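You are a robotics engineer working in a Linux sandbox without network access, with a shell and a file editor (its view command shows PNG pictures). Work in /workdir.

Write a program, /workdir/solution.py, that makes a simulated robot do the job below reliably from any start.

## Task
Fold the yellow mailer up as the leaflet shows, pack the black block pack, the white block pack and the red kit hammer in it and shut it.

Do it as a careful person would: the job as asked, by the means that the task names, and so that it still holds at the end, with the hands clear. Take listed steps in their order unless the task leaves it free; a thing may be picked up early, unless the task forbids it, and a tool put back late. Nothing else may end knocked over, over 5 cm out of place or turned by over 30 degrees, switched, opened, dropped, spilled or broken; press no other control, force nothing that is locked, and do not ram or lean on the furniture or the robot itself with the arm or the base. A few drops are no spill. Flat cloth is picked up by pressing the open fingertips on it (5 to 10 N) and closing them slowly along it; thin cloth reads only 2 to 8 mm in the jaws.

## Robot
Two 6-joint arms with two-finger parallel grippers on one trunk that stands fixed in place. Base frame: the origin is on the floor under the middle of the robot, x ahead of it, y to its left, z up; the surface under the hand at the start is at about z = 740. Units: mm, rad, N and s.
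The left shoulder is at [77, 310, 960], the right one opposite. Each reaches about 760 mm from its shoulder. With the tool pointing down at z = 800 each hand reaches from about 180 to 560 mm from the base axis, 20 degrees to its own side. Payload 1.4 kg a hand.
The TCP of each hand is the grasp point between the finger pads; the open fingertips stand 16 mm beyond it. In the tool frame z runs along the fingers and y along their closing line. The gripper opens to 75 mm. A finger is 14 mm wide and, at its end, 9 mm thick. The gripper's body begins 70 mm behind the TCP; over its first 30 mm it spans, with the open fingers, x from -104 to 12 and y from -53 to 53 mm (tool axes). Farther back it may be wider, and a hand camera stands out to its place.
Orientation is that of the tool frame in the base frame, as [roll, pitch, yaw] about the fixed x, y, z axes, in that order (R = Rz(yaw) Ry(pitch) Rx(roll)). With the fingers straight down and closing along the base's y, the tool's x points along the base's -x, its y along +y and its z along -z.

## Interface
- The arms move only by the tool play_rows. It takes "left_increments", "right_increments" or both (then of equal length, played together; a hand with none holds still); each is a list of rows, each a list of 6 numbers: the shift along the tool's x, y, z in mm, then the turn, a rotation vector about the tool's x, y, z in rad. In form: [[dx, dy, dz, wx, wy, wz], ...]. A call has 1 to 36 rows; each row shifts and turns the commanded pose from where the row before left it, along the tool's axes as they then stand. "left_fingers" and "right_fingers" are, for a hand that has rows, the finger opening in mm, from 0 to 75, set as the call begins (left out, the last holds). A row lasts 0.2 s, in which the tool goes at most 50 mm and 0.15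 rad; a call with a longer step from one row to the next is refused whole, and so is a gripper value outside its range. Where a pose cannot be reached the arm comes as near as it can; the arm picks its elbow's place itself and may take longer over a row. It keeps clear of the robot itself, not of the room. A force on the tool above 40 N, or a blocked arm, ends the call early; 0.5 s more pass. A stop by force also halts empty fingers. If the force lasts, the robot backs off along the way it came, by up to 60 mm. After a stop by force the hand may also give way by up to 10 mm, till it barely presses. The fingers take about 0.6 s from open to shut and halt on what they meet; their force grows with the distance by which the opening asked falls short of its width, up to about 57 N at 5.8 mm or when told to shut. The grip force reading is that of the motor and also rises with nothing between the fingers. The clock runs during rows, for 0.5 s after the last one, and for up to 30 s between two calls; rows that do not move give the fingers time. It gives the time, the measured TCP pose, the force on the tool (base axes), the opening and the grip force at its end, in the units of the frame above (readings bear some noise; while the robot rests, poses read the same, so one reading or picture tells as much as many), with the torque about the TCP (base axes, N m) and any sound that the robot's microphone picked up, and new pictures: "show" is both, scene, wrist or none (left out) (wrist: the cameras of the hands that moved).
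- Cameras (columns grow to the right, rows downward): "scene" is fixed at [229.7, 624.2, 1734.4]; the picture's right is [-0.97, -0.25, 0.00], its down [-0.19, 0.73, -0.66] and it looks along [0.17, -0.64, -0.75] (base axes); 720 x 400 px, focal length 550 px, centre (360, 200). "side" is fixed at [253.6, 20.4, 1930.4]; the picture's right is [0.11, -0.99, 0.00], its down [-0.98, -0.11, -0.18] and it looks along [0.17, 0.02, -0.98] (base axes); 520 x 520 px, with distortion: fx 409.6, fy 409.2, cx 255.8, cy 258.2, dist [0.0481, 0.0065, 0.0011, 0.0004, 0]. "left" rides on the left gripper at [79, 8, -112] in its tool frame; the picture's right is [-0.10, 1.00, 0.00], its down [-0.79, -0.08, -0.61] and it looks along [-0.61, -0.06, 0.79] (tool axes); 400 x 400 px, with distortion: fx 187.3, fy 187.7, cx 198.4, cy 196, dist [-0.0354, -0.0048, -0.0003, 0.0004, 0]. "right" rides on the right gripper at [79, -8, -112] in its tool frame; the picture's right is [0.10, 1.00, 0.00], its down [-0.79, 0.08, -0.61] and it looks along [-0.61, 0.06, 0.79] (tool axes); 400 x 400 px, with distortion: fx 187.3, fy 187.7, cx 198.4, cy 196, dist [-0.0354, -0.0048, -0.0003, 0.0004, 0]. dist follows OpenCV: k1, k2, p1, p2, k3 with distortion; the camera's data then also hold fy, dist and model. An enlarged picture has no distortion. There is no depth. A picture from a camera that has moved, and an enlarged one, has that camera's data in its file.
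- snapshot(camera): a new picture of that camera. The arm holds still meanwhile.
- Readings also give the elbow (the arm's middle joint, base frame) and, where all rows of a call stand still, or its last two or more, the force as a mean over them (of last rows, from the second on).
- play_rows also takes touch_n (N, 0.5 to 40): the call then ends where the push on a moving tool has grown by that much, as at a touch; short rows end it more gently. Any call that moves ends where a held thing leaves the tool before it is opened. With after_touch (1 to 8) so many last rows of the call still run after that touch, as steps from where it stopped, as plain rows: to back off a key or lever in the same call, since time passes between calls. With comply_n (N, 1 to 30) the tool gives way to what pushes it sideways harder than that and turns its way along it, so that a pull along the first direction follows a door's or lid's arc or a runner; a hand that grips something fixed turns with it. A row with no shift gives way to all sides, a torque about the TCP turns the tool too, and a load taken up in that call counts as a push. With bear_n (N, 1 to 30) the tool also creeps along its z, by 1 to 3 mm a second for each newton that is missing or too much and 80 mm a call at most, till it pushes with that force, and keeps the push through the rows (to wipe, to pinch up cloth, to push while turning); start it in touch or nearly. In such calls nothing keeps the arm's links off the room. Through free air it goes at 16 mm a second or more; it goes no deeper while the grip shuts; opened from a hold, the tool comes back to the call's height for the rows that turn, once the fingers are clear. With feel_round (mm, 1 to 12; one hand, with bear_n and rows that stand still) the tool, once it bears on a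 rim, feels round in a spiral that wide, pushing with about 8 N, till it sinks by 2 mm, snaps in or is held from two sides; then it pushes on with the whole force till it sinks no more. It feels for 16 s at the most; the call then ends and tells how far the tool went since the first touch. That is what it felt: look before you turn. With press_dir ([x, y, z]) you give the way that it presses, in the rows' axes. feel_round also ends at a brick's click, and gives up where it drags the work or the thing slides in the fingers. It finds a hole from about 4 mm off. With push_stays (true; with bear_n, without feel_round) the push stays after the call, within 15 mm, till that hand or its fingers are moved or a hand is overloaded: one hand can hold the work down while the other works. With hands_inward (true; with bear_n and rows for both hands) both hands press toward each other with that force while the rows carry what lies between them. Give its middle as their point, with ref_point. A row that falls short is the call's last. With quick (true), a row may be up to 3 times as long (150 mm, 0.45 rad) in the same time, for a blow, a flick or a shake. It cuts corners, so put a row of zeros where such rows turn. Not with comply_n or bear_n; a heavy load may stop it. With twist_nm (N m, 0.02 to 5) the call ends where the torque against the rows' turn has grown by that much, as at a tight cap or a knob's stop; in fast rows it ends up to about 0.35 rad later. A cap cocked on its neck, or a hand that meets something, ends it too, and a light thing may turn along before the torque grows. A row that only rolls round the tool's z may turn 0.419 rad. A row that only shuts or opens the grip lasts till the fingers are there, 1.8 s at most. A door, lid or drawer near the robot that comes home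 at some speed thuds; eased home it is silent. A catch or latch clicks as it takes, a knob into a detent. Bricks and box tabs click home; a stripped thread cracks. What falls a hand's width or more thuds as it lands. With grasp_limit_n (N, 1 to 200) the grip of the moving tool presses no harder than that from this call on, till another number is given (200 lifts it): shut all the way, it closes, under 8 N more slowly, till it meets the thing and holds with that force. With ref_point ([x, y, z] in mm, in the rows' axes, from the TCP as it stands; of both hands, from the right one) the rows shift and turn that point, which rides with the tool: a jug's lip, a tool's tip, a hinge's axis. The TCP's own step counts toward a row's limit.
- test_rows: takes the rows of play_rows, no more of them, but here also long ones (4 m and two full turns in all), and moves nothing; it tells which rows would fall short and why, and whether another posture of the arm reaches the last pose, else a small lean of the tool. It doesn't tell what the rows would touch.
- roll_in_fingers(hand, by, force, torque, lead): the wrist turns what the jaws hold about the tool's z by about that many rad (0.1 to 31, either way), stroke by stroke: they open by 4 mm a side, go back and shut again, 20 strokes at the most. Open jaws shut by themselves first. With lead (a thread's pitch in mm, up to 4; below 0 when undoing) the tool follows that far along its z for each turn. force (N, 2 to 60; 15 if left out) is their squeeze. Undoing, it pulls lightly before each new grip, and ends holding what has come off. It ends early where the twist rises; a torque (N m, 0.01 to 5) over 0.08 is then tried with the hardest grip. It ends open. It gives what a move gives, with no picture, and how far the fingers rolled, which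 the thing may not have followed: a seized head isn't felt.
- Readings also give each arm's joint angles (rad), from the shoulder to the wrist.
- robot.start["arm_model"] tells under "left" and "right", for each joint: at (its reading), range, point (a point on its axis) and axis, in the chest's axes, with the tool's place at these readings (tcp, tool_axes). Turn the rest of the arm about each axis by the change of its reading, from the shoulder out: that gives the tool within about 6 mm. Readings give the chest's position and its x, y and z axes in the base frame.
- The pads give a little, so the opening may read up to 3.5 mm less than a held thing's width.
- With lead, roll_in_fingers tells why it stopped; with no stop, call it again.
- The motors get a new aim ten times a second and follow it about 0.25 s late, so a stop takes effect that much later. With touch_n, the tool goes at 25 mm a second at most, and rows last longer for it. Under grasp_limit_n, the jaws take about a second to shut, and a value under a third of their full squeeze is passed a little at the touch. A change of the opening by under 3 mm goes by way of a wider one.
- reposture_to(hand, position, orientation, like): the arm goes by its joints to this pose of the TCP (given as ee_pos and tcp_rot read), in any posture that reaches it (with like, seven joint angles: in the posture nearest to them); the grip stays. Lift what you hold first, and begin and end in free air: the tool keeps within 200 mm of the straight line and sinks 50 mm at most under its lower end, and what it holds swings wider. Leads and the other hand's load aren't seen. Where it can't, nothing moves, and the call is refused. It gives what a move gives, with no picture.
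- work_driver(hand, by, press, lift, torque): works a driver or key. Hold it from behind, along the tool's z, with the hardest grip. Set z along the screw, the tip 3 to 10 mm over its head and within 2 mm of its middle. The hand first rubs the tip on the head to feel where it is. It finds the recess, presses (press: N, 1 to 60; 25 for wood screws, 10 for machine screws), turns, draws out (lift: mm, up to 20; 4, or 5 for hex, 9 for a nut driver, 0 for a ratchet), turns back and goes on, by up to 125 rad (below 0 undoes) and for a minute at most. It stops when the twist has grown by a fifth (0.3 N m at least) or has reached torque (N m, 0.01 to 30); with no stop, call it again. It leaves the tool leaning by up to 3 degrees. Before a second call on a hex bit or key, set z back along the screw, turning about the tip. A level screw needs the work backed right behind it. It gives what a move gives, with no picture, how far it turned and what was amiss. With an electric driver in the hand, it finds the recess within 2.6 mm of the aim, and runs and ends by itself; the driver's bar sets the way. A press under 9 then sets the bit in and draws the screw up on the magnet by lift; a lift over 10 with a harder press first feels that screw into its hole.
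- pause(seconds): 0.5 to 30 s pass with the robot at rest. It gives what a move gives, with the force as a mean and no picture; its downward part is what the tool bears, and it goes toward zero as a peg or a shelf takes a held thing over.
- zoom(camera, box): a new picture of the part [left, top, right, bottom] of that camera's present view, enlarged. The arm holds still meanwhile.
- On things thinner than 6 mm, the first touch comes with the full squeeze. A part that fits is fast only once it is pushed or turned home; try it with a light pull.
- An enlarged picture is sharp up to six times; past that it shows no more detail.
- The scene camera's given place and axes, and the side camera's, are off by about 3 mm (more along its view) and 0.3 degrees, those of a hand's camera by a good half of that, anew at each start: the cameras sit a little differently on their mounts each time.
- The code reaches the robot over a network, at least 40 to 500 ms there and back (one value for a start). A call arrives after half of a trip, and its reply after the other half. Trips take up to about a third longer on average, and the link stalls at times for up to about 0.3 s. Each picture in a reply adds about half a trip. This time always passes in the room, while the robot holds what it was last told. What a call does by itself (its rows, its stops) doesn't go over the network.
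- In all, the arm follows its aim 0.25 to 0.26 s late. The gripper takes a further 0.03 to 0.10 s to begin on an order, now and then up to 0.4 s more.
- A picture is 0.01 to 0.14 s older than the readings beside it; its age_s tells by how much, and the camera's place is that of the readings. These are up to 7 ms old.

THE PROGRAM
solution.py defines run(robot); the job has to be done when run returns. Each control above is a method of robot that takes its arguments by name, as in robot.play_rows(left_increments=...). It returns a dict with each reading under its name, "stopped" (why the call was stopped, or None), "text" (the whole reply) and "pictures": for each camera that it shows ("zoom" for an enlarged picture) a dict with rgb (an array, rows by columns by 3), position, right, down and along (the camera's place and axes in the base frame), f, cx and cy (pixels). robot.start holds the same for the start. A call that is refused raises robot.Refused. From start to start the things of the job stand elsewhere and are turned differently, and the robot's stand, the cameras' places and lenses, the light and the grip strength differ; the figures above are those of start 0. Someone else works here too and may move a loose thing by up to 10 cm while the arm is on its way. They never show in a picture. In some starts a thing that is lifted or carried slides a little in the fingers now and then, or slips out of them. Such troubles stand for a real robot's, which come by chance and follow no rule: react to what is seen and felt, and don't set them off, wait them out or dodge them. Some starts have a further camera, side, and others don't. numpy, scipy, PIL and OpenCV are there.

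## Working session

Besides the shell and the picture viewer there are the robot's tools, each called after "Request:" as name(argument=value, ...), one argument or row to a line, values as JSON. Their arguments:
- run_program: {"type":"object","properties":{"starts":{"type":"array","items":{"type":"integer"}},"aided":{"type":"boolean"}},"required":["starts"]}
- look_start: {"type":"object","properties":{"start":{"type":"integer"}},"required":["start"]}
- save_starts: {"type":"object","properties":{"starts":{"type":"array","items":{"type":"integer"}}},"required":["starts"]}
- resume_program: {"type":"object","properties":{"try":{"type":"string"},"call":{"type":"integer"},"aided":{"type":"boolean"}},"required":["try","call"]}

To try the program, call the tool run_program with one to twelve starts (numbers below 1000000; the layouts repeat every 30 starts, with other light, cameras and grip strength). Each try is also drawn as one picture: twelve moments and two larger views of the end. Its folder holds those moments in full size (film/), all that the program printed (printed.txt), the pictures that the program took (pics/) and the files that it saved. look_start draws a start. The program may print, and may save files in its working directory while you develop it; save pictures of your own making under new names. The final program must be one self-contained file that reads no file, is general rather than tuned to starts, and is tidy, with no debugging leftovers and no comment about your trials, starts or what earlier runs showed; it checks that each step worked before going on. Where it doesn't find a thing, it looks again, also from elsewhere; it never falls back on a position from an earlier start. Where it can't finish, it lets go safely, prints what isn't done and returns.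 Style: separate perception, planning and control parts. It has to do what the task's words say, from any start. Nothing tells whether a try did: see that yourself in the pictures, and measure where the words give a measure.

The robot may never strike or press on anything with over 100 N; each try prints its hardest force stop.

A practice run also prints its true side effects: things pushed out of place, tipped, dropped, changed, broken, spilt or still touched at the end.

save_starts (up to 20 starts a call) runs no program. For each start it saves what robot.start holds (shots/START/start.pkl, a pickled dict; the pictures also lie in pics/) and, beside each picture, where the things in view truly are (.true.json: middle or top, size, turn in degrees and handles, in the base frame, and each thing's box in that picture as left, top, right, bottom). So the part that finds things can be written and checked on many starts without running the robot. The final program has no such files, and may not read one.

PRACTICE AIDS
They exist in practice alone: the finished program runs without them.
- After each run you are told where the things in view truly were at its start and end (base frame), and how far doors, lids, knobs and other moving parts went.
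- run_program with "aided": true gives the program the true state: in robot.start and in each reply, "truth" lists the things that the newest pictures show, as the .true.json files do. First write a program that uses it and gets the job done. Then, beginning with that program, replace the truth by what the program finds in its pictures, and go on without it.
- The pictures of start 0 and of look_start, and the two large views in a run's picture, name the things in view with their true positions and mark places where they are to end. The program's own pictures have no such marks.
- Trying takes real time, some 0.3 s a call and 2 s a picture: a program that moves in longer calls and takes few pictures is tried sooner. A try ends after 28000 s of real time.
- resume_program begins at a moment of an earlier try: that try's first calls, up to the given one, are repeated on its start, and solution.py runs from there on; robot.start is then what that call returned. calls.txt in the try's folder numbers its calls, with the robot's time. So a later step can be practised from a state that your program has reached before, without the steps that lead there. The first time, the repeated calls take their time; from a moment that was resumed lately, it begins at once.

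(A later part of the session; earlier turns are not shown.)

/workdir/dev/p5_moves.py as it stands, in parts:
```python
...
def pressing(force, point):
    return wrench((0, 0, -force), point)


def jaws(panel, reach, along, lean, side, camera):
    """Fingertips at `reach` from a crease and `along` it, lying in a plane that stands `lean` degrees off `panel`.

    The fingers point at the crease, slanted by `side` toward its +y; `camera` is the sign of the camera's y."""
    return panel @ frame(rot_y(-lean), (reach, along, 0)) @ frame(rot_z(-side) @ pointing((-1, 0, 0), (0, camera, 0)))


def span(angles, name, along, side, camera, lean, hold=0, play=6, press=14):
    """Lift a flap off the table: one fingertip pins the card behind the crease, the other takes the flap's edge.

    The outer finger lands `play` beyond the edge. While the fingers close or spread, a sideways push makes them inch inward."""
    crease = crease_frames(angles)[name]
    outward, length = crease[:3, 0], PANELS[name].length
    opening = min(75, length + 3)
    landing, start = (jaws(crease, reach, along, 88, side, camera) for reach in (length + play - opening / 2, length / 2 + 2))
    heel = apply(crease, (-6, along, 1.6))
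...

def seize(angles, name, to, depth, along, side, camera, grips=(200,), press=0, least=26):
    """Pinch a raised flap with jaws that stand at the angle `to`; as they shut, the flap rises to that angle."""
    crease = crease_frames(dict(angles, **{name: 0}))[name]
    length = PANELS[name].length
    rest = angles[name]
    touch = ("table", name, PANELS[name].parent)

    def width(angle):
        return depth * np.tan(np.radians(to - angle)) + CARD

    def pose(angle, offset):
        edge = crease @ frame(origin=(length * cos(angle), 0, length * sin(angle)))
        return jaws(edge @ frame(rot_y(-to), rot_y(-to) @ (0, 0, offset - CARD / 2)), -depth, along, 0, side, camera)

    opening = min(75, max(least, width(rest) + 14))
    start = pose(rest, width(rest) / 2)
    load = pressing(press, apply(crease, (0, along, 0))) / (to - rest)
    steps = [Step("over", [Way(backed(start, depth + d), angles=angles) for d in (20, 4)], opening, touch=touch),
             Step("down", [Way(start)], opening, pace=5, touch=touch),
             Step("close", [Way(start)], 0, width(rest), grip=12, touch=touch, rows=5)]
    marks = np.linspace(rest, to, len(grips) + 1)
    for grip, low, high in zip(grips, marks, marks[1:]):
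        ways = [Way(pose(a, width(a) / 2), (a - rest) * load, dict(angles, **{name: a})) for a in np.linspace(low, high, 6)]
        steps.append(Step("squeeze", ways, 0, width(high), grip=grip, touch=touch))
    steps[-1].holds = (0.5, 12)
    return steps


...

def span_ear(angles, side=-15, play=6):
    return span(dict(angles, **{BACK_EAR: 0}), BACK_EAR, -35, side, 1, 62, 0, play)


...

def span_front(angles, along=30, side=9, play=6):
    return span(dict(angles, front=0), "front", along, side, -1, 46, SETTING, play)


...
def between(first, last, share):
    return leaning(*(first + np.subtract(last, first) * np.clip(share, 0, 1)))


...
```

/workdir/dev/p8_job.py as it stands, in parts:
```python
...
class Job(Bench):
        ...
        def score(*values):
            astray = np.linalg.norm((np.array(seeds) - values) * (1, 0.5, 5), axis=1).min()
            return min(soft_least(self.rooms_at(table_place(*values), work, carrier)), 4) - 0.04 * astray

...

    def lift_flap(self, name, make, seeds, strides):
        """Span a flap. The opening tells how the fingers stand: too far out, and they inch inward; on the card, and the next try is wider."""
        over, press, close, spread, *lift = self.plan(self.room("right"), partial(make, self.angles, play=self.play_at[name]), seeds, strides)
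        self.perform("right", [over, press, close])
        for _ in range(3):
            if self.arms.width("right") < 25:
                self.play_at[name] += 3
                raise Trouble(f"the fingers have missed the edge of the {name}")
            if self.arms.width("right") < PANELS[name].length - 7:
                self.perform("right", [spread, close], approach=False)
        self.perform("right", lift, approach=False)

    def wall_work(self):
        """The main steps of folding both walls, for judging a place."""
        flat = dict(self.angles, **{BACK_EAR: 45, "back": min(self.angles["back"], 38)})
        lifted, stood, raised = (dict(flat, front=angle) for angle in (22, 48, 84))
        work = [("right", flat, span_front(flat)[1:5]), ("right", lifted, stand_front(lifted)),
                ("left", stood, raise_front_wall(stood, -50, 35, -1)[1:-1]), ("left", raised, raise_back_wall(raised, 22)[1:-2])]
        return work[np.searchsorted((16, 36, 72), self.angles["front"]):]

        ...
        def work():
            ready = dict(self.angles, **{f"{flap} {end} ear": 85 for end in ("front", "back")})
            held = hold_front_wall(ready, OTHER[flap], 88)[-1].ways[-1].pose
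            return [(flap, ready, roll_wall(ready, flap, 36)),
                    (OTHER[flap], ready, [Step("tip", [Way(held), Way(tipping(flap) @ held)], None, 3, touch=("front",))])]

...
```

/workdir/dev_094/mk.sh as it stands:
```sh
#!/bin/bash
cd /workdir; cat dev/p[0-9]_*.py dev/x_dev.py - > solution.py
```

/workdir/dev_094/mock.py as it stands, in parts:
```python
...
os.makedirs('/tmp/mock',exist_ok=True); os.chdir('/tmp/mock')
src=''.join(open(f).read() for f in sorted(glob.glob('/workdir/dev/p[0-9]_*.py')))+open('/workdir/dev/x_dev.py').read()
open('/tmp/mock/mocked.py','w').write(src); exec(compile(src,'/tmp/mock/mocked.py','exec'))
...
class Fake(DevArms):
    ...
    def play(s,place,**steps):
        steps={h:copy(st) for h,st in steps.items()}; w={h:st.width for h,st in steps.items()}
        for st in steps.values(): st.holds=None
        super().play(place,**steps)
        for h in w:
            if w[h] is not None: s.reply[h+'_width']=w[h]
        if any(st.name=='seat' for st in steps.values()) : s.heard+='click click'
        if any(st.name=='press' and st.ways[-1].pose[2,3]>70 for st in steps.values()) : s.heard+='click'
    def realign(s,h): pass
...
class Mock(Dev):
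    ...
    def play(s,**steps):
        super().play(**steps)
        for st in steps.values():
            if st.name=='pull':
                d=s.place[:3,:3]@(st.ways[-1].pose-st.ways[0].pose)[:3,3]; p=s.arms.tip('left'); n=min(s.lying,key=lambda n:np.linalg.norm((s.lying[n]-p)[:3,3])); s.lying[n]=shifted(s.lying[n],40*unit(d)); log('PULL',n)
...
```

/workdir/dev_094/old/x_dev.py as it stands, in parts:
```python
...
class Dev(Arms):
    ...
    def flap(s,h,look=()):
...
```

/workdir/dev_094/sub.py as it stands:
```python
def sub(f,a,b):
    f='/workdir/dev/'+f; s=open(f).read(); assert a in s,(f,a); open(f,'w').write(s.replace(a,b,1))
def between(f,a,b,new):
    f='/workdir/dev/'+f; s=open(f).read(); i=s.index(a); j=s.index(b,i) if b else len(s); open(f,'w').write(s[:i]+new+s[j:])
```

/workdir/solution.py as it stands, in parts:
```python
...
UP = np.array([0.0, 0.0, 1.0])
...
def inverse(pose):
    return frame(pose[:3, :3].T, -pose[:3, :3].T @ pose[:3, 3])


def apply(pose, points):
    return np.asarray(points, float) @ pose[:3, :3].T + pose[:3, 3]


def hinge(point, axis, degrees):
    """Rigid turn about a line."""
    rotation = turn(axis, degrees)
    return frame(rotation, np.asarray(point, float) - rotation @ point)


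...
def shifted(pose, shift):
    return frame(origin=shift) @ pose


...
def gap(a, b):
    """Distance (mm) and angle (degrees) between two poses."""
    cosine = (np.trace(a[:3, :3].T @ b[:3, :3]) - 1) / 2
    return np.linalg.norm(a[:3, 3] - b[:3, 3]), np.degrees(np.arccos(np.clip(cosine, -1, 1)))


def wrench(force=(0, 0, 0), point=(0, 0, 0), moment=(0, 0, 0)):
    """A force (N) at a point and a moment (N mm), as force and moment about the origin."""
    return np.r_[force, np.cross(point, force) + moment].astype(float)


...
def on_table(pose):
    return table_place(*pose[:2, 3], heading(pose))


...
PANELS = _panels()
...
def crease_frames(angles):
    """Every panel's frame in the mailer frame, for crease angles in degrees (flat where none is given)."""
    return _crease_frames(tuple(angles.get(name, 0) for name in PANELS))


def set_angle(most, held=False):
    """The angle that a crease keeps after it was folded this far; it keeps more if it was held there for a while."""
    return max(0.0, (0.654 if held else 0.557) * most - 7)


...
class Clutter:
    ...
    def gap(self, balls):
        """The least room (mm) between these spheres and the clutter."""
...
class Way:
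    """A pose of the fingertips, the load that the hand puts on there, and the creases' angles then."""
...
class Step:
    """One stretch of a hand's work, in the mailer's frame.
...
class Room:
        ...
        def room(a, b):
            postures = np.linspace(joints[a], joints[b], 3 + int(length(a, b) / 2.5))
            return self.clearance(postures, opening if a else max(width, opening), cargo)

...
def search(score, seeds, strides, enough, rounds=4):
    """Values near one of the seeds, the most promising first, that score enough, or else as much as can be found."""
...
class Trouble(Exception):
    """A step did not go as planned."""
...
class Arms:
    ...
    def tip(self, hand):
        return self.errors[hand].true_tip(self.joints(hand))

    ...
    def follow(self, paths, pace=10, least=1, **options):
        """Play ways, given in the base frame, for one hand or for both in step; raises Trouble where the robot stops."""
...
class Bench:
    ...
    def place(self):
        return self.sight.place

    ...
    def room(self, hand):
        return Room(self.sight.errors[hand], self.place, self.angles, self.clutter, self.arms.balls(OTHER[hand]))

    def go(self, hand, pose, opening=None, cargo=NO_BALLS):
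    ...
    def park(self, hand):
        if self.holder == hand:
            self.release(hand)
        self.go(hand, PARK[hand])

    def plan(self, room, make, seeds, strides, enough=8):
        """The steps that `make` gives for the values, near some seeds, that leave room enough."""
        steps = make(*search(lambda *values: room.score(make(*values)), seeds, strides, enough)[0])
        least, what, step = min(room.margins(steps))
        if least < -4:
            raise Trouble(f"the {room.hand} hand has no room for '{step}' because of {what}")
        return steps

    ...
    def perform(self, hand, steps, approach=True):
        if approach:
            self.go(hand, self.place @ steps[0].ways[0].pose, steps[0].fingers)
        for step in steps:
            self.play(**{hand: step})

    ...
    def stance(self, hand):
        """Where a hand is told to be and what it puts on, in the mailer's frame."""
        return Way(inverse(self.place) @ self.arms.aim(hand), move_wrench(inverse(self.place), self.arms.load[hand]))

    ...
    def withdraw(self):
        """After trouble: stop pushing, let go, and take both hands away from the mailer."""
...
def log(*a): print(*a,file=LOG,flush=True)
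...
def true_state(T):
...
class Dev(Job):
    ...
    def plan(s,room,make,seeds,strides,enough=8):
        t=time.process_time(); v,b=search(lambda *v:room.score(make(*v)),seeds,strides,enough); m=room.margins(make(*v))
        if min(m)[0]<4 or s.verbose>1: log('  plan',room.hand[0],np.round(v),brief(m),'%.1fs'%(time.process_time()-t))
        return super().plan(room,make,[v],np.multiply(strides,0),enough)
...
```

```bash
cd /workdir/dev; python3 - <<'E'
import sys; sys.path.insert(0,'/workdir/dev')
from sub import *
between('p5_moves.py','def span(','def seize(','''def span(angles, name, along, side, camera, lean, hold=0, play=4, press=14, share=0.5, push=2, grip=15):
    """Lift a flap off the table: one fingertip pins the card behind the crease, the other lands `play` beyond the edge and takes it."""
    crease = crease_frames(angles)[name]
    outward, length = crease[:3, 0], PANELS[name].length
    opening = min(75, length + 9)
    landing, start = (jaws(crease, length + out - opening / 2, along, 88, side, camera) for out in (play, 3.5))
    heel = apply(crease, (length - opening - 3, along, 1.6))
    touch = ("table", *PANELS)

    def turned(degrees):
        return hinge(heel, crease[:3, 1], -degrees) @ start

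    up = dict(angles, **{name: lean})
    swing = [Way(turned(a), pressing(press, heel), dict(angles, **{name: a})) for a in np.linspace(4, lean, 12)]
    free = shifted(turned(lean), 5 * (UP - outward))
    middle = start[:3, 3] + (2 * share - 1) * (heel - start[:3, 3])
    return [
        Step("over", [Way(shifted(landing, z * UP), angles=angles) for z in (60, 11)], opening, touch=touch),
        Step("press", [Way(landing), Way(landing, pressing(press, landing[:3, 3]))], opening, pace=3, touch=touch),
        Step("close", [Way(start, wrench(-push * outward - press * UP, middle))], 0, 70, grip=grip, touch=touch, rows=9),
        Step("span", swing, None, 70, touch=touch, hold=hold),
        Step("open", [Way(turned(lean), pressing(2, heel), up), Way(free)], 75, touch=touch),
        Step("away", [Way(shifted(turned(0.7 * lean), 60 * UP), angles=dict(angles, **{name: set_angle(lean)}))], 75,
             pace=20, touch=touch),
    ]


''')
sub('p5_moves.py','def span_ear(angles, side=-15, play=6):','def span_ear(angles, side=-15, play=6):')
sub('p5_moves.py','def span_front(angles, along=30, side=9, play=6):','def span_front(angles, along=30, side=9, play=4):')
sub('p8_job.py','span_front(flat)[1:5]','span_front(flat)[1:4]')
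between('p8_job.py','    def lift_flap(','    def wall_work(','''    def lift_flap(self, name, make, seeds, strides):
        """Span a flap. If the outer finger has landed on the card, the next try leaves it more play."""
        steps = self.plan(self.room("right"), partial(make, self.angles, play=self.play_at[name]), seeds, strides)
        self.perform("right", steps[:3])
        if self.arms.width("right") < 25:
            self.play_at[name] += 2
            raise Trouble(f"the fingers have missed the edge of the {name}")
        self.perform("right", steps[3:], approach=False)

''')
E
./mk.sh <<'E'
def run(robot):
    d=Dev(robot); d.verbose=2; d.work(0,1)
    if d.stage<2: return
    rng=np.random.default_rng(int(abs(robot.start['left_ee_pos'][0]*10+d.place[0,3]*7)))
    d.park('left'); d.verbose=0; home=d.place.copy()
    def truth():
        M,A=true_state(d.arms.truth); return on_table(d.gauge@M),A.get('front',0)
    M,_=truth(); d.gauge=d.place@inverse(M)@d.gauge
    for i in range(26):
        P=dict(play=rng.choice([3,4,5,6]),press=rng.choice([9,12,15]),share=rng.choice([.5,.7,.9]),push=rng.choice([0,2]),grip=int(rng.choice([9,12,15,19])))
        d.sight.place=truth()[0]; M0=d.place.copy()
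        if gap(home,M0)[0]>25: log('drifted'); break
        try:
            if i%6==0: v=search(lambda a,s:d.room('right').score(span_front(d.angles,a,s)),[(40,6)],(5,2),8)[0]
            st=span(dict(d.angles,front=0),'front',v[0],v[1],-1,14,0,**P); st[3].ways=st[3].ways[::3]+st[3].ways[-1:]
            for s in st:
                if s.name=='over': s.ways=[Way(shifted(s.ways[1].pose,9*UP)),s.ways[1]]
                for w in s.ways: w.angles=None
            row=[]
            if i==0: d.go('right',d.place@shifted(st[0].ways[0].pose,40*UP),75)
            for s in st[:5]:
                s.slack=60; d.play(right=s)
                M,a=truth(); t=inverse(M0)@d.arms.tip('right')
                if s.name in('press','close','span'): row+=[-t[0,3]-137.7+d.arms.width('right')/2,t[2,3],d.arms.width('right'),-(inverse(M0)@M)[0,3],a,d.arms.reply['right_gripper_force'],d.arms.reply['right_wrist_force'][2]]
                if s.name=='close' and d.arms.width('right')<25: row+=[0]*7; break
            log('EXP',*P.values(),*['%.1f'%x for x in row])
            p=d.stance('right').pose; d.play(right=Step('up',[Way(shifted(st[0].ways[0].pose,0*UP))],75,slack=60))
        except Trouble as e:
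            log('EXPT',*P.values(),str(e)[:50]); 
            d.arms.follow({'right':[Way(shifted(d.arms.tip('right'),30*UP))]},right_fingers=75.0); d.arms.realign('right')
    d.withdraw()
E
sed -n 1,40p mock.py | head -5; python3 -c "import ast;ast.parse(open('/workdir/solution.py').read())"
```

```text
import sys,os,glob,json,pickle,time
os.makedirs('/tmp/mock',exist_ok=True); os.chdir('/tmp/mock')
src=''.join(open(f).read() for f in sorted(glob.glob('/workdir/dev/p[0-9]_*.py')))+open('/workdir/dev/x_dev.py').read()
open('/tmp/mock/mocked.py','w').write(src); exec(compile(src,'/tmp/mock/mocked.py','exec'))
LOG=sys.stdout
```

Request:
run_program(
  starts=[60,68,74,79,76,98],
  aided=true,
)

```text
start 60: the program ran to its end; ended at 334 s after 169 calls; force stops 0; side effects: none; picture: runs/097_start60/film.png
truly, at the start (base frame, mm): yellow mailer middle [383.0, -214.0, 741.0], turned -98.0 degrees; black block pack middle [414.0, 159.0, 756.0], turned -121.0 degrees; yellow mailer inside top [386.0, -214.0, 743.0], turned -98.0 degrees; white block pack middle [490.0, 122.0, 756.0], turned -118.0 degrees; red kit hammer middle [605.0, 66.0, 756.0], turned -26.0 degrees; black two-by-six brick middle [374.0, 441.0, 746.0], turned -91.0 degrees; black two-by-six brick middle [324.0, 438.0, 746.0], turned 92.0 degrees; yellow two-by-two brick middle [423.0, 453.0, 746.0], turned 95.0 degrees; white base plate middle [379.0, 580.0, 742.0], turned -88.0 degrees; black two-by-four brick middle [425.0, 395.0, 746.0], turned 86.0 degrees; black two-by-four brick middle [374.0, 364.0, 746.0], turned 88.0 degrees; black two-by-four brick middle [323.0, 362.0, 746.0], turned -90.0 degrees; yellow mailer front wall middle [282.0, -199.0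, 741.0], turned to 0.0 degrees (shut 90.0, open 0.0); black two-by-four brick middle [420.0, 329.0, 746.0], turned -88.0 degrees; yellow mailer left front ear middle [302.0, -66.0, 741.0], turned to -0.0 degrees (shut 90.0, open 0.0); yellow mailer left outer wall middle [403.0, -71.0, 741.0], turned to 0.0 degrees (shut 90.0, open 0.0)
truly, at the end (base frame, mm): yellow mailer middle [344.0, -251.0, 741.0], turned -96.0 degrees; black block pack middle [414.0, 159.0, 756.0], turned -121.0 degrees; yellow mailer inside top [348.0, -251.0, 743.0], turned -96.0 degrees; white block pack middle [490.0, 122.0, 756.0], turned -118.0 degrees; red kit hammer middle [605.0, 66.0, 756.0], turned -26.0 degrees; yellow mailer left back ear middle [459.0, -134.0, 760.0], turned to 38.1 degrees (shut 90.0, open 0.0); yellow mailer left outer wall middle [360.0, -108.0, 742.0], turned to 0.0 degrees (shut 90.0, open 0.0); yellow mailer back wall middle [446.0, -262.0, 741.0], turned to -0.0 degrees (shut 90.0, open 0.0); yellow mailer left wall top middle [365.0, -69.0, 742.0], turned to -0.0 degrees (shut 90.0, open 0.0); yellow mailer left front ear middle [259.0, -106.0, 742.0], turned to 0.0 degrees (shut 90.0, open 0.0); yellow mailer front wall middle [243.0, -240.0, 742.0], turned to 0.1 degrees (shut 90.0, open 0.0); yellow mailer left inner wall middle [369.0, -31.0, 742.0], turned to 0.0 degrees (shut 90.0, open 0.0); yellow mailer left lid wing middle [560.0, -150.0, 742.0], turned to 0.2 degrees (shut 90.0, open 0.0); yellow mailer lid middle [546.0, -273.0, 741.0], turned to 0.0 degrees (shut 90.0, open 0.0); yellow mailer right outer wall middle [329.0, -394.0, 742.0], turned to 0.0 degrees (shut 90.0, open 0.0); yellow mailer right back ear middle [430.0, -396.0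, 742.0], turned to 0.0 degrees (shut 90.0, open 0.0)
truly, parts that move: yellow mailer front wall turns from 90 (shut) to 0 (open) degrees: 0 at the start, 0 to 0.1 on the way, 0.1 at the end; yellow mailer left front ear turns from 90 (shut) to 0 (open) degrees: -0 at the start, -0 to -0 on the way, 0 at the end; yellow mailer left outer wall turns from 90 (shut) to 0 (open) degrees: 0 at the start, 0 to 0.1 on the way, 0 at the end; yellow mailer back wall turns from 90 (shut) to 0 (open) degrees: -0 at the start, -0 to -0 on the way, -0 at the end; yellow mailer right inner wall turns from 90 (shut) to 0 (open) degrees: 0 at the start, 0 to 0 on the way, 0 at the end; yellow mailer right wall top turns from 90 (shut) to 0 (open) degrees: 0 at the start, 0 to 0 on the way, 0 at the end; yellow mailer right outer wall turns from 90 (shut) to 0 (open) degrees: 0 at the start, 0 to 0 on the way, 0 at the end; yellow mailer right front ear turns from 90 (shut) to 0 (open) degrees: -0 at the start, -0 to -0 on the way, 0 at the end
Trouble: the left hand has no room for 'squeeze' because of reach
Trouble: the left hand has no room for 'swing' because of table
Trouble: the left hand has no room for 'squeeze' because of reach
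Trouble: the left hand has no room for 'squeeze' because of reach
Trouble: the left hand has no room for 'squeeze' because of reach
Trouble: the left hand has no room for 'swing' because of table
Trouble: the left hand has no room for 'squeeze' because of reach
Trouble: the left hand has no room for 'squeeze' because of reach

start 68: the program ran to its end; ended at 468 s after 226 calls; force stops 0; side effects: none; picture: runs/097_start68/film.png
truly, at the start (base frame, mm): yellow mailer middle [317.0, -217.0, 741.0], turned -80.0 degrees; black block pack middle [452.0, 41.0, 756.0], turned -14.0 degrees; yellow mailer inside top [321.0, -216.0, 743.0], turned -80.0 degrees; white block pack middle [465.0, 124.0, 756.0], turned -11.0 degrees; red kit hammer middle [485.0, 251.0, 756.0], turned 81.0 degrees; yellow mailer back wall middle [418.0, -199.0, 741.0], turned to -0.0 degrees (shut 90.0, open 0.0); yellow mailer left back ear middle [393.0, -66.0, 741.0], turned to 0.0 degrees (shut 90.0, open 0.0); yellow mailer lid middle [517.0, -182.0, 741.0], turned to 0.0 degrees (shut 90.0, open 0.0); yellow mailer left inner wall middle [279.0, 1.0, 741.0], turned to 0.0 degrees (shut 90.0, open 0.0); yellow mailer left outer wall middle [292.0, -75.0, 741.0], turned to 0.0 degrees (shut 90.0, open 0.0); yellow mailer right back ear middle [440.0, -332.0, 741.0], turned to 0.0 degrees (shut 90.0, open 0.0); yellow mailer left wall top middle [285.0, -37.0, 741.0], turned to 0.0 degrees (shut 90.0, open 0.0); yellow mailer front wall middle [217.0, -234.0, 741.0], turned to 0.0 degrees (shut 90.0, open 0.0); yellow mailer left lid wing middle [496.0, -60.0, 741.0], turned to 0.0 degrees (shut 90.0, open 0.0); yellow mailer right outer wall middle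 [342.0, -359.0, 741.0], turned to 0.0 degrees (shut 90.0, open 0.0); yellow mailer right lid wing middle [539.0, -303.0, 741.0], turned to 0.0 degrees (shut 90.0, open 0.0)
truly, at the end (base frame, mm): yellow mailer middle [431.0, -187.0, 742.0], turned -57.0 degrees; black block pack middle [452.0, 41.0, 756.0], turned -14.0 degrees; yellow mailer inside top [435.0, -185.0, 743.0], turned -57.0 degrees; white block pack middle [465.0, 125.0, 756.0], turned -10.0 degrees; red kit hammer middle [485.0, 251.0, 756.0], turned 81.0 degrees; black two-by-four brick middle [326.0, 395.0, 746.0], turned 86.0 degrees; black two-by-six brick middle [274.0, 441.0, 746.0], turned -91.0 degrees; yellow two-by-two brick middle [323.0, 453.0, 746.0], turned 95.0 degrees; yellow mailer right front ear middle [421.0, -355.0, 742.0], turned to 1.1 degrees (shut 90.0, open 0.0); white base plate middle [280.0, 579.0, 742.0], turned -88.0 degrees; folded yellow t-shirt middle [320.0, -755.0, 771.0], turned -89.0 degrees; folded yellow t-shirt middle [330.0, -751.0, 750.0], turned -91.0 degrees; order board middle [471.0, 164.0, 744.0], turned -9.0 degrees; yellow mailer right inner wall middle [552.0, -372.0, 742.0], turned to 0.0 degrees (shut 90.0, open 0.0); yellow mailer front wall middle [346.0, -243.0, 742.0], turned to 0.0 degrees (shut 90.0, open 0.0); yellow mailer right wall top middle [531.0, -340.0, 741.0], turned to 0.0 degrees (shut 90.0, open 0.0)
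truly, parts that move: yellow mailer back wall turns from 90 (shut) to 0 (open) degrees: -0 at the start, -0.2 to 86 on the way, 28.7 at the end; yellow mailer left back ear turns from 90 (shut) to 0 (open) degrees: 0 at the start, 0 to 78 on the way, 34.9 at the end; yellow mailer lid turns from 90 (shut) to 0 (open) degrees: 0 at the start, -0.8 to 0.1 on the way, -0.8 at the end; yellow mailer left inner wall turns from 90 (shut) to 0 (open) degrees: 0 at the start, 0 to 0 on the way, -0 at the end; yellow mailer left outer wall turns from 90 (shut) to 0 (open) degrees: 0 at the start, 0 to 0.2 on the way, 0 at the end; yellow mailer right back ear turns from 90 (shut) to 0 (open) degrees: 0 at the start, 0 to 0.1 on the way, 0.1 at the end; yellow mailer left wall top turns from 90 (shut) to 0 (open) degrees: 0 at the start, 0 to 0 on the way, 0 at the end; yellow mailer front wall turns from 90 (shut) to 0 (open) degrees: 0 at the start, 0 to 2 on the way, 0 at the end

start 74: the program ran to its end; ended at 538 s after 234 calls; force stops 0; side effects: none; picture: runs/097_start74/film.png
truly, at the start (base frame, mm): yellow mailer middle [405.0, -179.0, 741.0], turned -104.0 degrees; black block pack middle [580.0, 197.0, 756.0], turned 95.0 degrees; yellow mailer inside top [409.0, -180.0, 743.0], turned -104.0 degrees; white block pack middle [496.0, 182.0, 756.0], turned 98.0 degrees; red kit hammer middle [370.0, 160.0, 756.0], turned -170.0 degrees; yellow mailer front wall middle [307.0, -154.0, 741.0], turned to 0.0 degrees (shut 90.0, open 0.0); yellow mailer left front ear middle [341.0, -24.0, 741.0], turned to -0.0 degrees (shut 90.0, open 0.0); black two-by-six brick middle [324.0, 488.0, 746.0], turned 92.0 degrees; black two-by-four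 brick middle [324.0, 412.0, 746.0], turned -90.0 degrees; yellow mailer left outer wall middle [441.0, -40.0, 741.0], turned to 0.0 degrees (shut 90.0, open 0.0); yellow mailer right front ear middle [274.0, -285.0, 741.0], turned to -0.0 degrees (shut 90.0, open 0.0); black two-by-six brick middle [374.0, 491.0, 746.0], turned -91.0 degrees; black two-by-four brick middle [374.0, 414.0, 746.0], turned 88.0 degrees; yellow mailer left wall top middle [451.0, -2.0, 741.0], turned to 0.0 degrees (shut 90.0, open 0.0); black two-by-four brick middle [426.0, 445.0, 746.0], turned 86.0 degrees; yellow mailer right outer wall middle [370.0, -319.0, 741.0], turned to 0.0 degrees (shut 90.0, open 0.0)
truly, at the end (base frame, mm): yellow mailer middle [396.0, -266.0, 742.0], turned -68.0 degrees; black block pack middle [580.0, 197.0, 756.0], turned 95.0 degrees; yellow mailer inside top [400.0, -264.0, 743.0], turned -68.0 degrees; white block pack middle [496.0, 182.0, 756.0], turned 98.0 degrees; red kit hammer middle [370.0, 160.0, 756.0], turned -170.0 degrees; black two-by-four brick middle [324.0, 412.0, 746.0], turned -90.0 degrees; yellow mailer right front ear middle [354.0, -429.0, 742.0], turned to 0.8 degrees (shut 90.0, open 0.0); black two-by-four brick middle [374.0, 414.0, 746.0], turned 88.0 degrees; black two-by-four brick middle [420.0, 379.0, 746.0], turned -88.0 degrees; black two-by-four brick middle [426.0, 445.0, 746.0], turned 86.0 degrees; black two-by-six brick middle [324.0, 488.0, 746.0], turned 92.0 degrees; black two-by-six brick middle [374.0, 491.0, 746.0], turned -91.0 degrees; yellow mailer right wall top middle [465.0, -435.0, 742.0], turned to -0.0 degrees (shut 90.0, open 0.0); yellow mailer right inner wall middle [480.0, -471.0, 742.0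], turned to -0.0 degrees (shut 90.0, open 0.0); yellow mailer right outer wall middle [451.0, -399.0, 742.0], turned to 0.0 degrees (shut 90.0, open 0.0); yellow two-by-two brick middle [423.0, 503.0, 746.0], turned 95.0 degrees
truly, parts that move: yellow mailer front wall turns from 90 (shut) to 0 (open) degrees: 0 at the start, 0 to 1.7 on the way, 0 at the end; yellow mailer left front ear turns from 90 (shut) to 0 (open) degrees: -0 at the start, -0 to 0.3 on the way, 0.3 at the end; yellow mailer left outer wall turns from 90 (shut) to 0 (open) degrees: 0 at the start, 0 to 0.1 on the way, 0 at the end; yellow mailer right front ear turns from 90 (shut) to 0 (open) degrees: -0 at the start, -0 to 0.8 on the way, 0.8 at the end; yellow mailer left wall top turns from 90 (shut) to 0 (open) degrees: 0 at the start, 0 to 0 on the way, 0 at the end; yellow mailer right outer wall turns from 90 (shut) to 0 (open) degrees: 0 at the start, 0 to 0.2 on the way, 0 at the end; yellow mailer right inner wall turns from 90 (shut) to 0 (open) degrees: 0 at the start, 0 to 0 on the way, -0 at the end; yellow mailer right wall top turns from 90 (shut) to 0 (open) degrees: 0 at the start, 0 to 0 on the way, -0 at the end

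start 79: the program ran to its end; ended at 406 s after 183 calls; force stops 0; side effects: none; picture: runs/097_start79/film.png
truly, at the start (base frame, mm): yellow mailer middle [343.0, -207.0, 741.0], turned -74.0 degrees; black block pack middle [531.0, 364.0, 756.0], turned 160.0 degrees; yellow mailer inside top [346.0, -205.0, 743.0], turned -74.0 degrees; white block pack middle [509.0, 282.0, 756.0], turned 163.0 degrees; red kit hammer middle [476.0, 158.0, 756.0], turned -105.0 degrees; yellow mailer left outer wall middle [303.0, -68.0, 741.0], turned to 0.0 degrees (shut 90.0, open 0.0); yellow mailer left wall top middle [292.0, -31.0, 741.0], turned to 0.0 degrees (shut 90.0, open 0.0); yellow mailer left front ear middle [208.0, -105.0, 741.0], turned to -0.0 degrees (shut 90.0, open 0.0); yellow mailer left inner wall middle [281.0, 6.0, 741.0], turned to 0.0 degrees (shut 90.0, open 0.0); order board middle [498.0, 243.0, 744.0], turned 165.0 degrees; yellow mailer left back ear middle [402.0, -49.0, 741.0], turned to 0.0 degrees (shut 90.0, open 0.0); yellow mailer front wall middle [245.0, -235.0, 741.0], turned to 0.0 degrees (shut 90.0, open 0.0); yellow mailer back wall middle [441.0, -178.0, 741.0], turned to -0.0 degrees (shut 90.0, open 0.0); black two-by-four brick middle [320.0, 429.0, 746.0], turned -88.0 degrees; yellow mailer left lid wing middle [503.0, -31.0, 741.0], turned to 0.0 degrees (shut 90.0, open 0.0); black two-by-four brick middle [274.0, 464.0, 746.0], turned 88.0 degrees
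truly, at the end (base frame, mm): yellow mailer middle [382.0, -245.0, 742.0], turned -66.0 degrees; black block pack middle [531.0, 364.0, 756.0], turned 160.0 degrees; yellow mailer inside top [386.0, -244.0, 743.0], turned -66.0 degrees; white block pack middle [509.0, 282.0, 756.0], turned 163.0 degrees; red kit hammer middle [476.0, 158.0, 756.0], turned -105.0 degrees; black two-by-four brick middle [320.0, 429.0, 746.0], turned -88.0 degrees; yellow mailer right front ear middle [345.0, -410.0, 742.0], turned to 0.4 degrees (shut 90.0, open 0.0); folded yellow t-shirt middle [320.0, -655.0, 771.0], turned -89.0 degrees; black two-by-four brick middle [274.0, 464.0, 746.0], turned 88.0 degrees; folded yellow t-shirt middle [330.0, -651.0, 750.0], turned -91.0 degrees; black two-by-four brick middle [325.0, 495.0, 746.0], turned 86.0 degrees; black two-by-four brick middle [223.0, 462.0, 746.0], turned -90.0 degrees; yellow mailer right inner wall middle [471.0, -448.0, 742.0], turned to -0.0 degrees (shut 90.0, open 0.0); yellow mailer right wall top middle [456.0, -413.0, 742.0], turned to 0.0 degrees (shut 90.0, open 0.0); yellow mailer right outer wall middle [440.0, -377.0, 742.0], turned to 0.0 degrees (shut 90.0, open 0.0); black two-by-six brick middle [274.0, 541.0, 746.0], turned -91.0 degrees
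truly, parts that move: yellow mailer left outer wall turns from 90 (shut) to 0 (open) degrees: 0 at the start, 0 to 0.2 on the way, 0 at the end; yellow mailer left wall top turns from 90 (shut) to 0 (open) degrees: 0 at the start, 0 to 0 on the way, 0 at the end; yellow mailer left front ear turns from 90 (shut) to 0 (open) degrees: -0 at the start, -0 to 0.2 on the way, 0.1 at the end; yellow mailer left inner wall turns from 90 (shut) to 0 (open) degrees: 0 at the start, 0 to 0 on the way, -0 at the end; yellow mailer left back ear turns from 90 (shut) to 0 (open) degrees: 0 at the start, 0 to 66 on the way, 38.7 at the end; yellow mailer front wall turns from 90 (shut) to 0 (open) degrees: 0 at the start, -0.2 to 14.3 on the way, 0 at the end; yellow mailer back wall turns from 90 (shut) to 0 (open) degrees: -0 at the start, -0.3 to 88.1 on the way, 28.2 at the end; yellow mailer left lid wing turns from 90 (shut) to 0 (open) degrees: 0 at the start, 0 to 0.2 on the way, 0.2 at the end

start 76: the program ran to its end; ended at 454 s after 196 calls; force stops 0; side effects: none; picture: runs/097_start76/film.png
truly, at the start (base frame, mm): yellow mailer middle [385.0, -174.0, 741.0], turned -106.0 degrees; black block pack middle [544.0, 378.0, 756.0], turned 158.0 degrees; yellow mailer inside top [389.0, -175.0, 743.0], turned -106.0 degrees; white block pack middle [520.0, 296.0, 756.0], turned 161.0 degrees; red kit hammer middle [482.0, 174.0, 756.0], turned -107.0 degrees; black two-by-six brick middle [324.0, 541.0, 746.0], turned -91.0 degrees; black two-by-six brick middle [274.0, 538.0, 746.0], turned 92.0 degrees; yellow two-by-two brick middle [373.0, 553.0, 746.0], turned 95.0 degrees; yellow mailer left front ear middle [326.0, -16.0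, 741.0], turned to -0.0 degrees (shut 90.0, open 0.0); yellow mailer front wall middle [287.0, -146.0, 741.0], turned to 0.0 degrees (shut 90.0, open 0.0); black two-by-four brick middle [324.0, 464.0, 746.0], turned 88.0 degrees; black two-by-four brick middle [376.0, 495.0, 746.0], turned 86.0 degrees; black two-by-four brick middle [274.0, 462.0, 746.0], turned -90.0 degrees; white base plate middle [330.0, 679.0, 742.0], turned -88.0 degrees; black two-by-four brick middle [370.0, 429.0, 746.0], turned -88.0 degrees; yellow mailer left outer wall middle [425.0, -36.0, 741.0], turned to 0.0 degrees (shut 90.0, open 0.0)
truly, at the end (base frame, mm): yellow mailer middle [424.0, -200.0, 742.0], turned -58.0 degrees; black block pack middle [544.0, 378.0, 756.0], turned 158.0 degrees; yellow mailer inside top [427.0, -198.0, 743.0], turned -58.0 degrees; white block pack middle [520.0, 296.0, 756.0], turned 161.0 degrees; red kit hammer middle [482.0, 174.0, 756.0], turned -107.0 degrees; black two-by-four brick middle [370.0, 429.0, 746.0], turned -88.0 degrees; black two-by-four brick middle [324.0, 464.0, 746.0], turned 88.0 degrees; black two-by-four brick middle [274.0, 462.0, 746.0], turned -90.0 degrees; folded yellow t-shirt middle [370.0, -655.0, 771.0], turned -89.0 degrees; yellow mailer right front ear middle [410.0, -368.0, 743.0], turned to 0.3 degrees (shut 90.0, open 0.0); black two-by-four brick middle [376.0, 495.0, 746.0], turned 86.0 degrees; folded yellow t-shirt middle [380.0, -651.0, 750.0], turned -91.0 degrees; black two-by-six brick middle [324.0, 541.0, 746.0], turned -91.0 degrees; black two-by-six brick middle [274.0, 538.0, 746.0], turned 92.0 degrees; yellow two-by-two brick middle [373.0, 553.0, 746.0], turned 95.0 degrees; order board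 middle [508.0, 258.0, 744.0], turned 163.0 degrees
truly, parts that move: yellow mailer left front ear turns from 90 (shut) to 0 (open) degrees: -0 at the start, -0 to 0.4 on the way, 0.4 at the end; yellow mailer front wall turns from 90 (shut) to 0 (open) degrees: 0 at the start, 0 to 16.5 on the way, 2.1 at the end; yellow mailer left outer wall turns from 90 (shut) to 0 (open) degrees: 0 at the start, 0 to 0.1 on the way, 0 at the end; yellow mailer right outer wall turns from 90 (shut) to 0 (open) degrees: 0 at the start, 0 to 0.2 on the way, 0 at the end; yellow mailer back wall turns from 90 (shut) to 0 (open) degrees: -0 at the start, -0.6 to -0 on the way, -0.3 at the end; yellow mailer right inner wall turns from 90 (shut) to 0 (open) degrees: 0 at the start, 0 to 0 on the way, -0 at the end; yellow mailer right wall top turns from 90 (shut) to 0 (open) degrees: 0 at the start, 0 to 0 on the way, -0 at the end; yellow mailer right back ear turns from 90 (shut) to 0 (open) degrees: 0 at the start, 0 to 0 on the way, 0 at the end

start 98: the program ran to its end; ended at 356 s after 160 calls; force stops 0; side effects: none; picture: runs/097_start98/film.png
truly, at the start (base frame, mm): yellow mailer middle [317.0, -217.0, 741.0], turned -80.0 degrees; black block pack middle [452.0, 41.0, 756.0], turned -14.0 degrees; yellow mailer inside top [321.0, -216.0, 743.0], turned -80.0 degrees; white block pack middle [465.0, 125.0, 756.0], turned -10.0 degrees; red kit hammer middle [485.0, 251.0, 756.0], turned 81.0 degrees; black two-by-six brick middle [274.0, 441.0, 746.0], turned -91.0 degrees; yellow two-by-two brick middle [323.0, 453.0, 746.0], turned 95.0 degrees; black two-by-six brick middle [224.0, 438.0, 746.0], turned 92.0 degrees; black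 two-by-four brick middle [325.0, 395.0, 746.0], turned 86.0 degrees; black two-by-four brick middle [274.0, 364.0, 746.0], turned 88.0 degrees; black two-by-four brick middle [223.0, 362.0, 746.0], turned -90.0 degrees; white base plate middle [279.0, 580.0, 742.0], turned -88.0 degrees; black two-by-four brick middle [320.0, 329.0, 746.0], turned -88.0 degrees; yellow mailer left outer wall middle [292.0, -75.0, 741.0], turned to 0.0 degrees (shut 90.0, open 0.0); yellow mailer left wall top middle [286.0, -37.0, 741.0], turned to 0.0 degrees (shut 90.0, open 0.0); yellow mailer left back ear middle [393.0, -66.0, 741.0], turned to 0.0 degrees (shut 90.0, open 0.0)
truly, at the end (base frame, mm): yellow mailer middle [425.0, -196.0, 742.0], turned -60.0 degrees; black block pack middle [452.0, 41.0, 756.0], turned -14.0 degrees; yellow mailer inside top [429.0, -194.0, 743.0], turned -60.0 degrees; white block pack middle [465.0, 125.0, 756.0], turned -10.0 degrees; red kit hammer middle [485.0, 251.0, 756.0], turned 81.0 degrees; black two-by-four brick middle [320.0, 329.0, 746.0], turned -88.0 degrees; black two-by-four brick middle [325.0, 395.0, 746.0], turned 86.0 degrees; black two-by-four brick middle [274.0, 364.0, 746.0], turned 88.0 degrees; black two-by-four brick middle [223.0, 362.0, 746.0], turned -90.0 degrees; yellow mailer right front ear middle [406.0, -363.0, 742.0], turned to 1.0 degrees (shut 90.0, open 0.0); white base plate middle [279.0, 580.0, 742.0], turned -88.0 degrees; folded yellow t-shirt middle [320.0, -755.0, 771.0], turned -89.0 degrees; yellow mailer right inner wall middle [537.0, -387.0, 742.0], turned to -0.0 degrees (shut 90.0, open 0.0); yellow mailer right wall top middle [517.0, -354.0, 742.0], turned to 0.0 degrees (shut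 90.0, open 0.0); folded yellow t-shirt middle [330.0, -751.0, 750.0], turned -91.0 degrees; order board middle [471.0, 164.0, 744.0], turned -9.0 degrees
truly, parts that move: yellow mailer left outer wall turns from 90 (shut) to 0 (open) degrees: 0 at the start, 0 to 0.3 on the way, 0 at the end; yellow mailer left wall top turns from 90 (shut) to 0 (open) degrees: 0 at the start, 0 to 0 on the way, -0 at the end; yellow mailer left back ear turns from 90 (shut) to 0 (open) degrees: 0 at the start, 0 to 77.2 on the way, 35.6 at the end; yellow mailer back wall turns from 90 (shut) to 0 (open) degrees: -0 at the start, -0 to 86.8 on the way, 29.1 at the end; yellow mailer right back ear turns from 90 (shut) to 0 (open) degrees: 0 at the start, 0 to 0 on the way, 0 at the end; yellow mailer right outer wall turns from 90 (shut) to 0 (open) degrees: 0 at the start, 0 to 0.1 on the way, 0 at the end; yellow mailer right inner wall turns from 90 (shut) to 0 (open) degrees: 0 at the start, 0 to 0 on the way, -0 at the end; yellow mailer right wall top turns from 90 (shut) to 0 (open) degrees: 0 at the start, 0 to 0 on the way, 0 at the end
```

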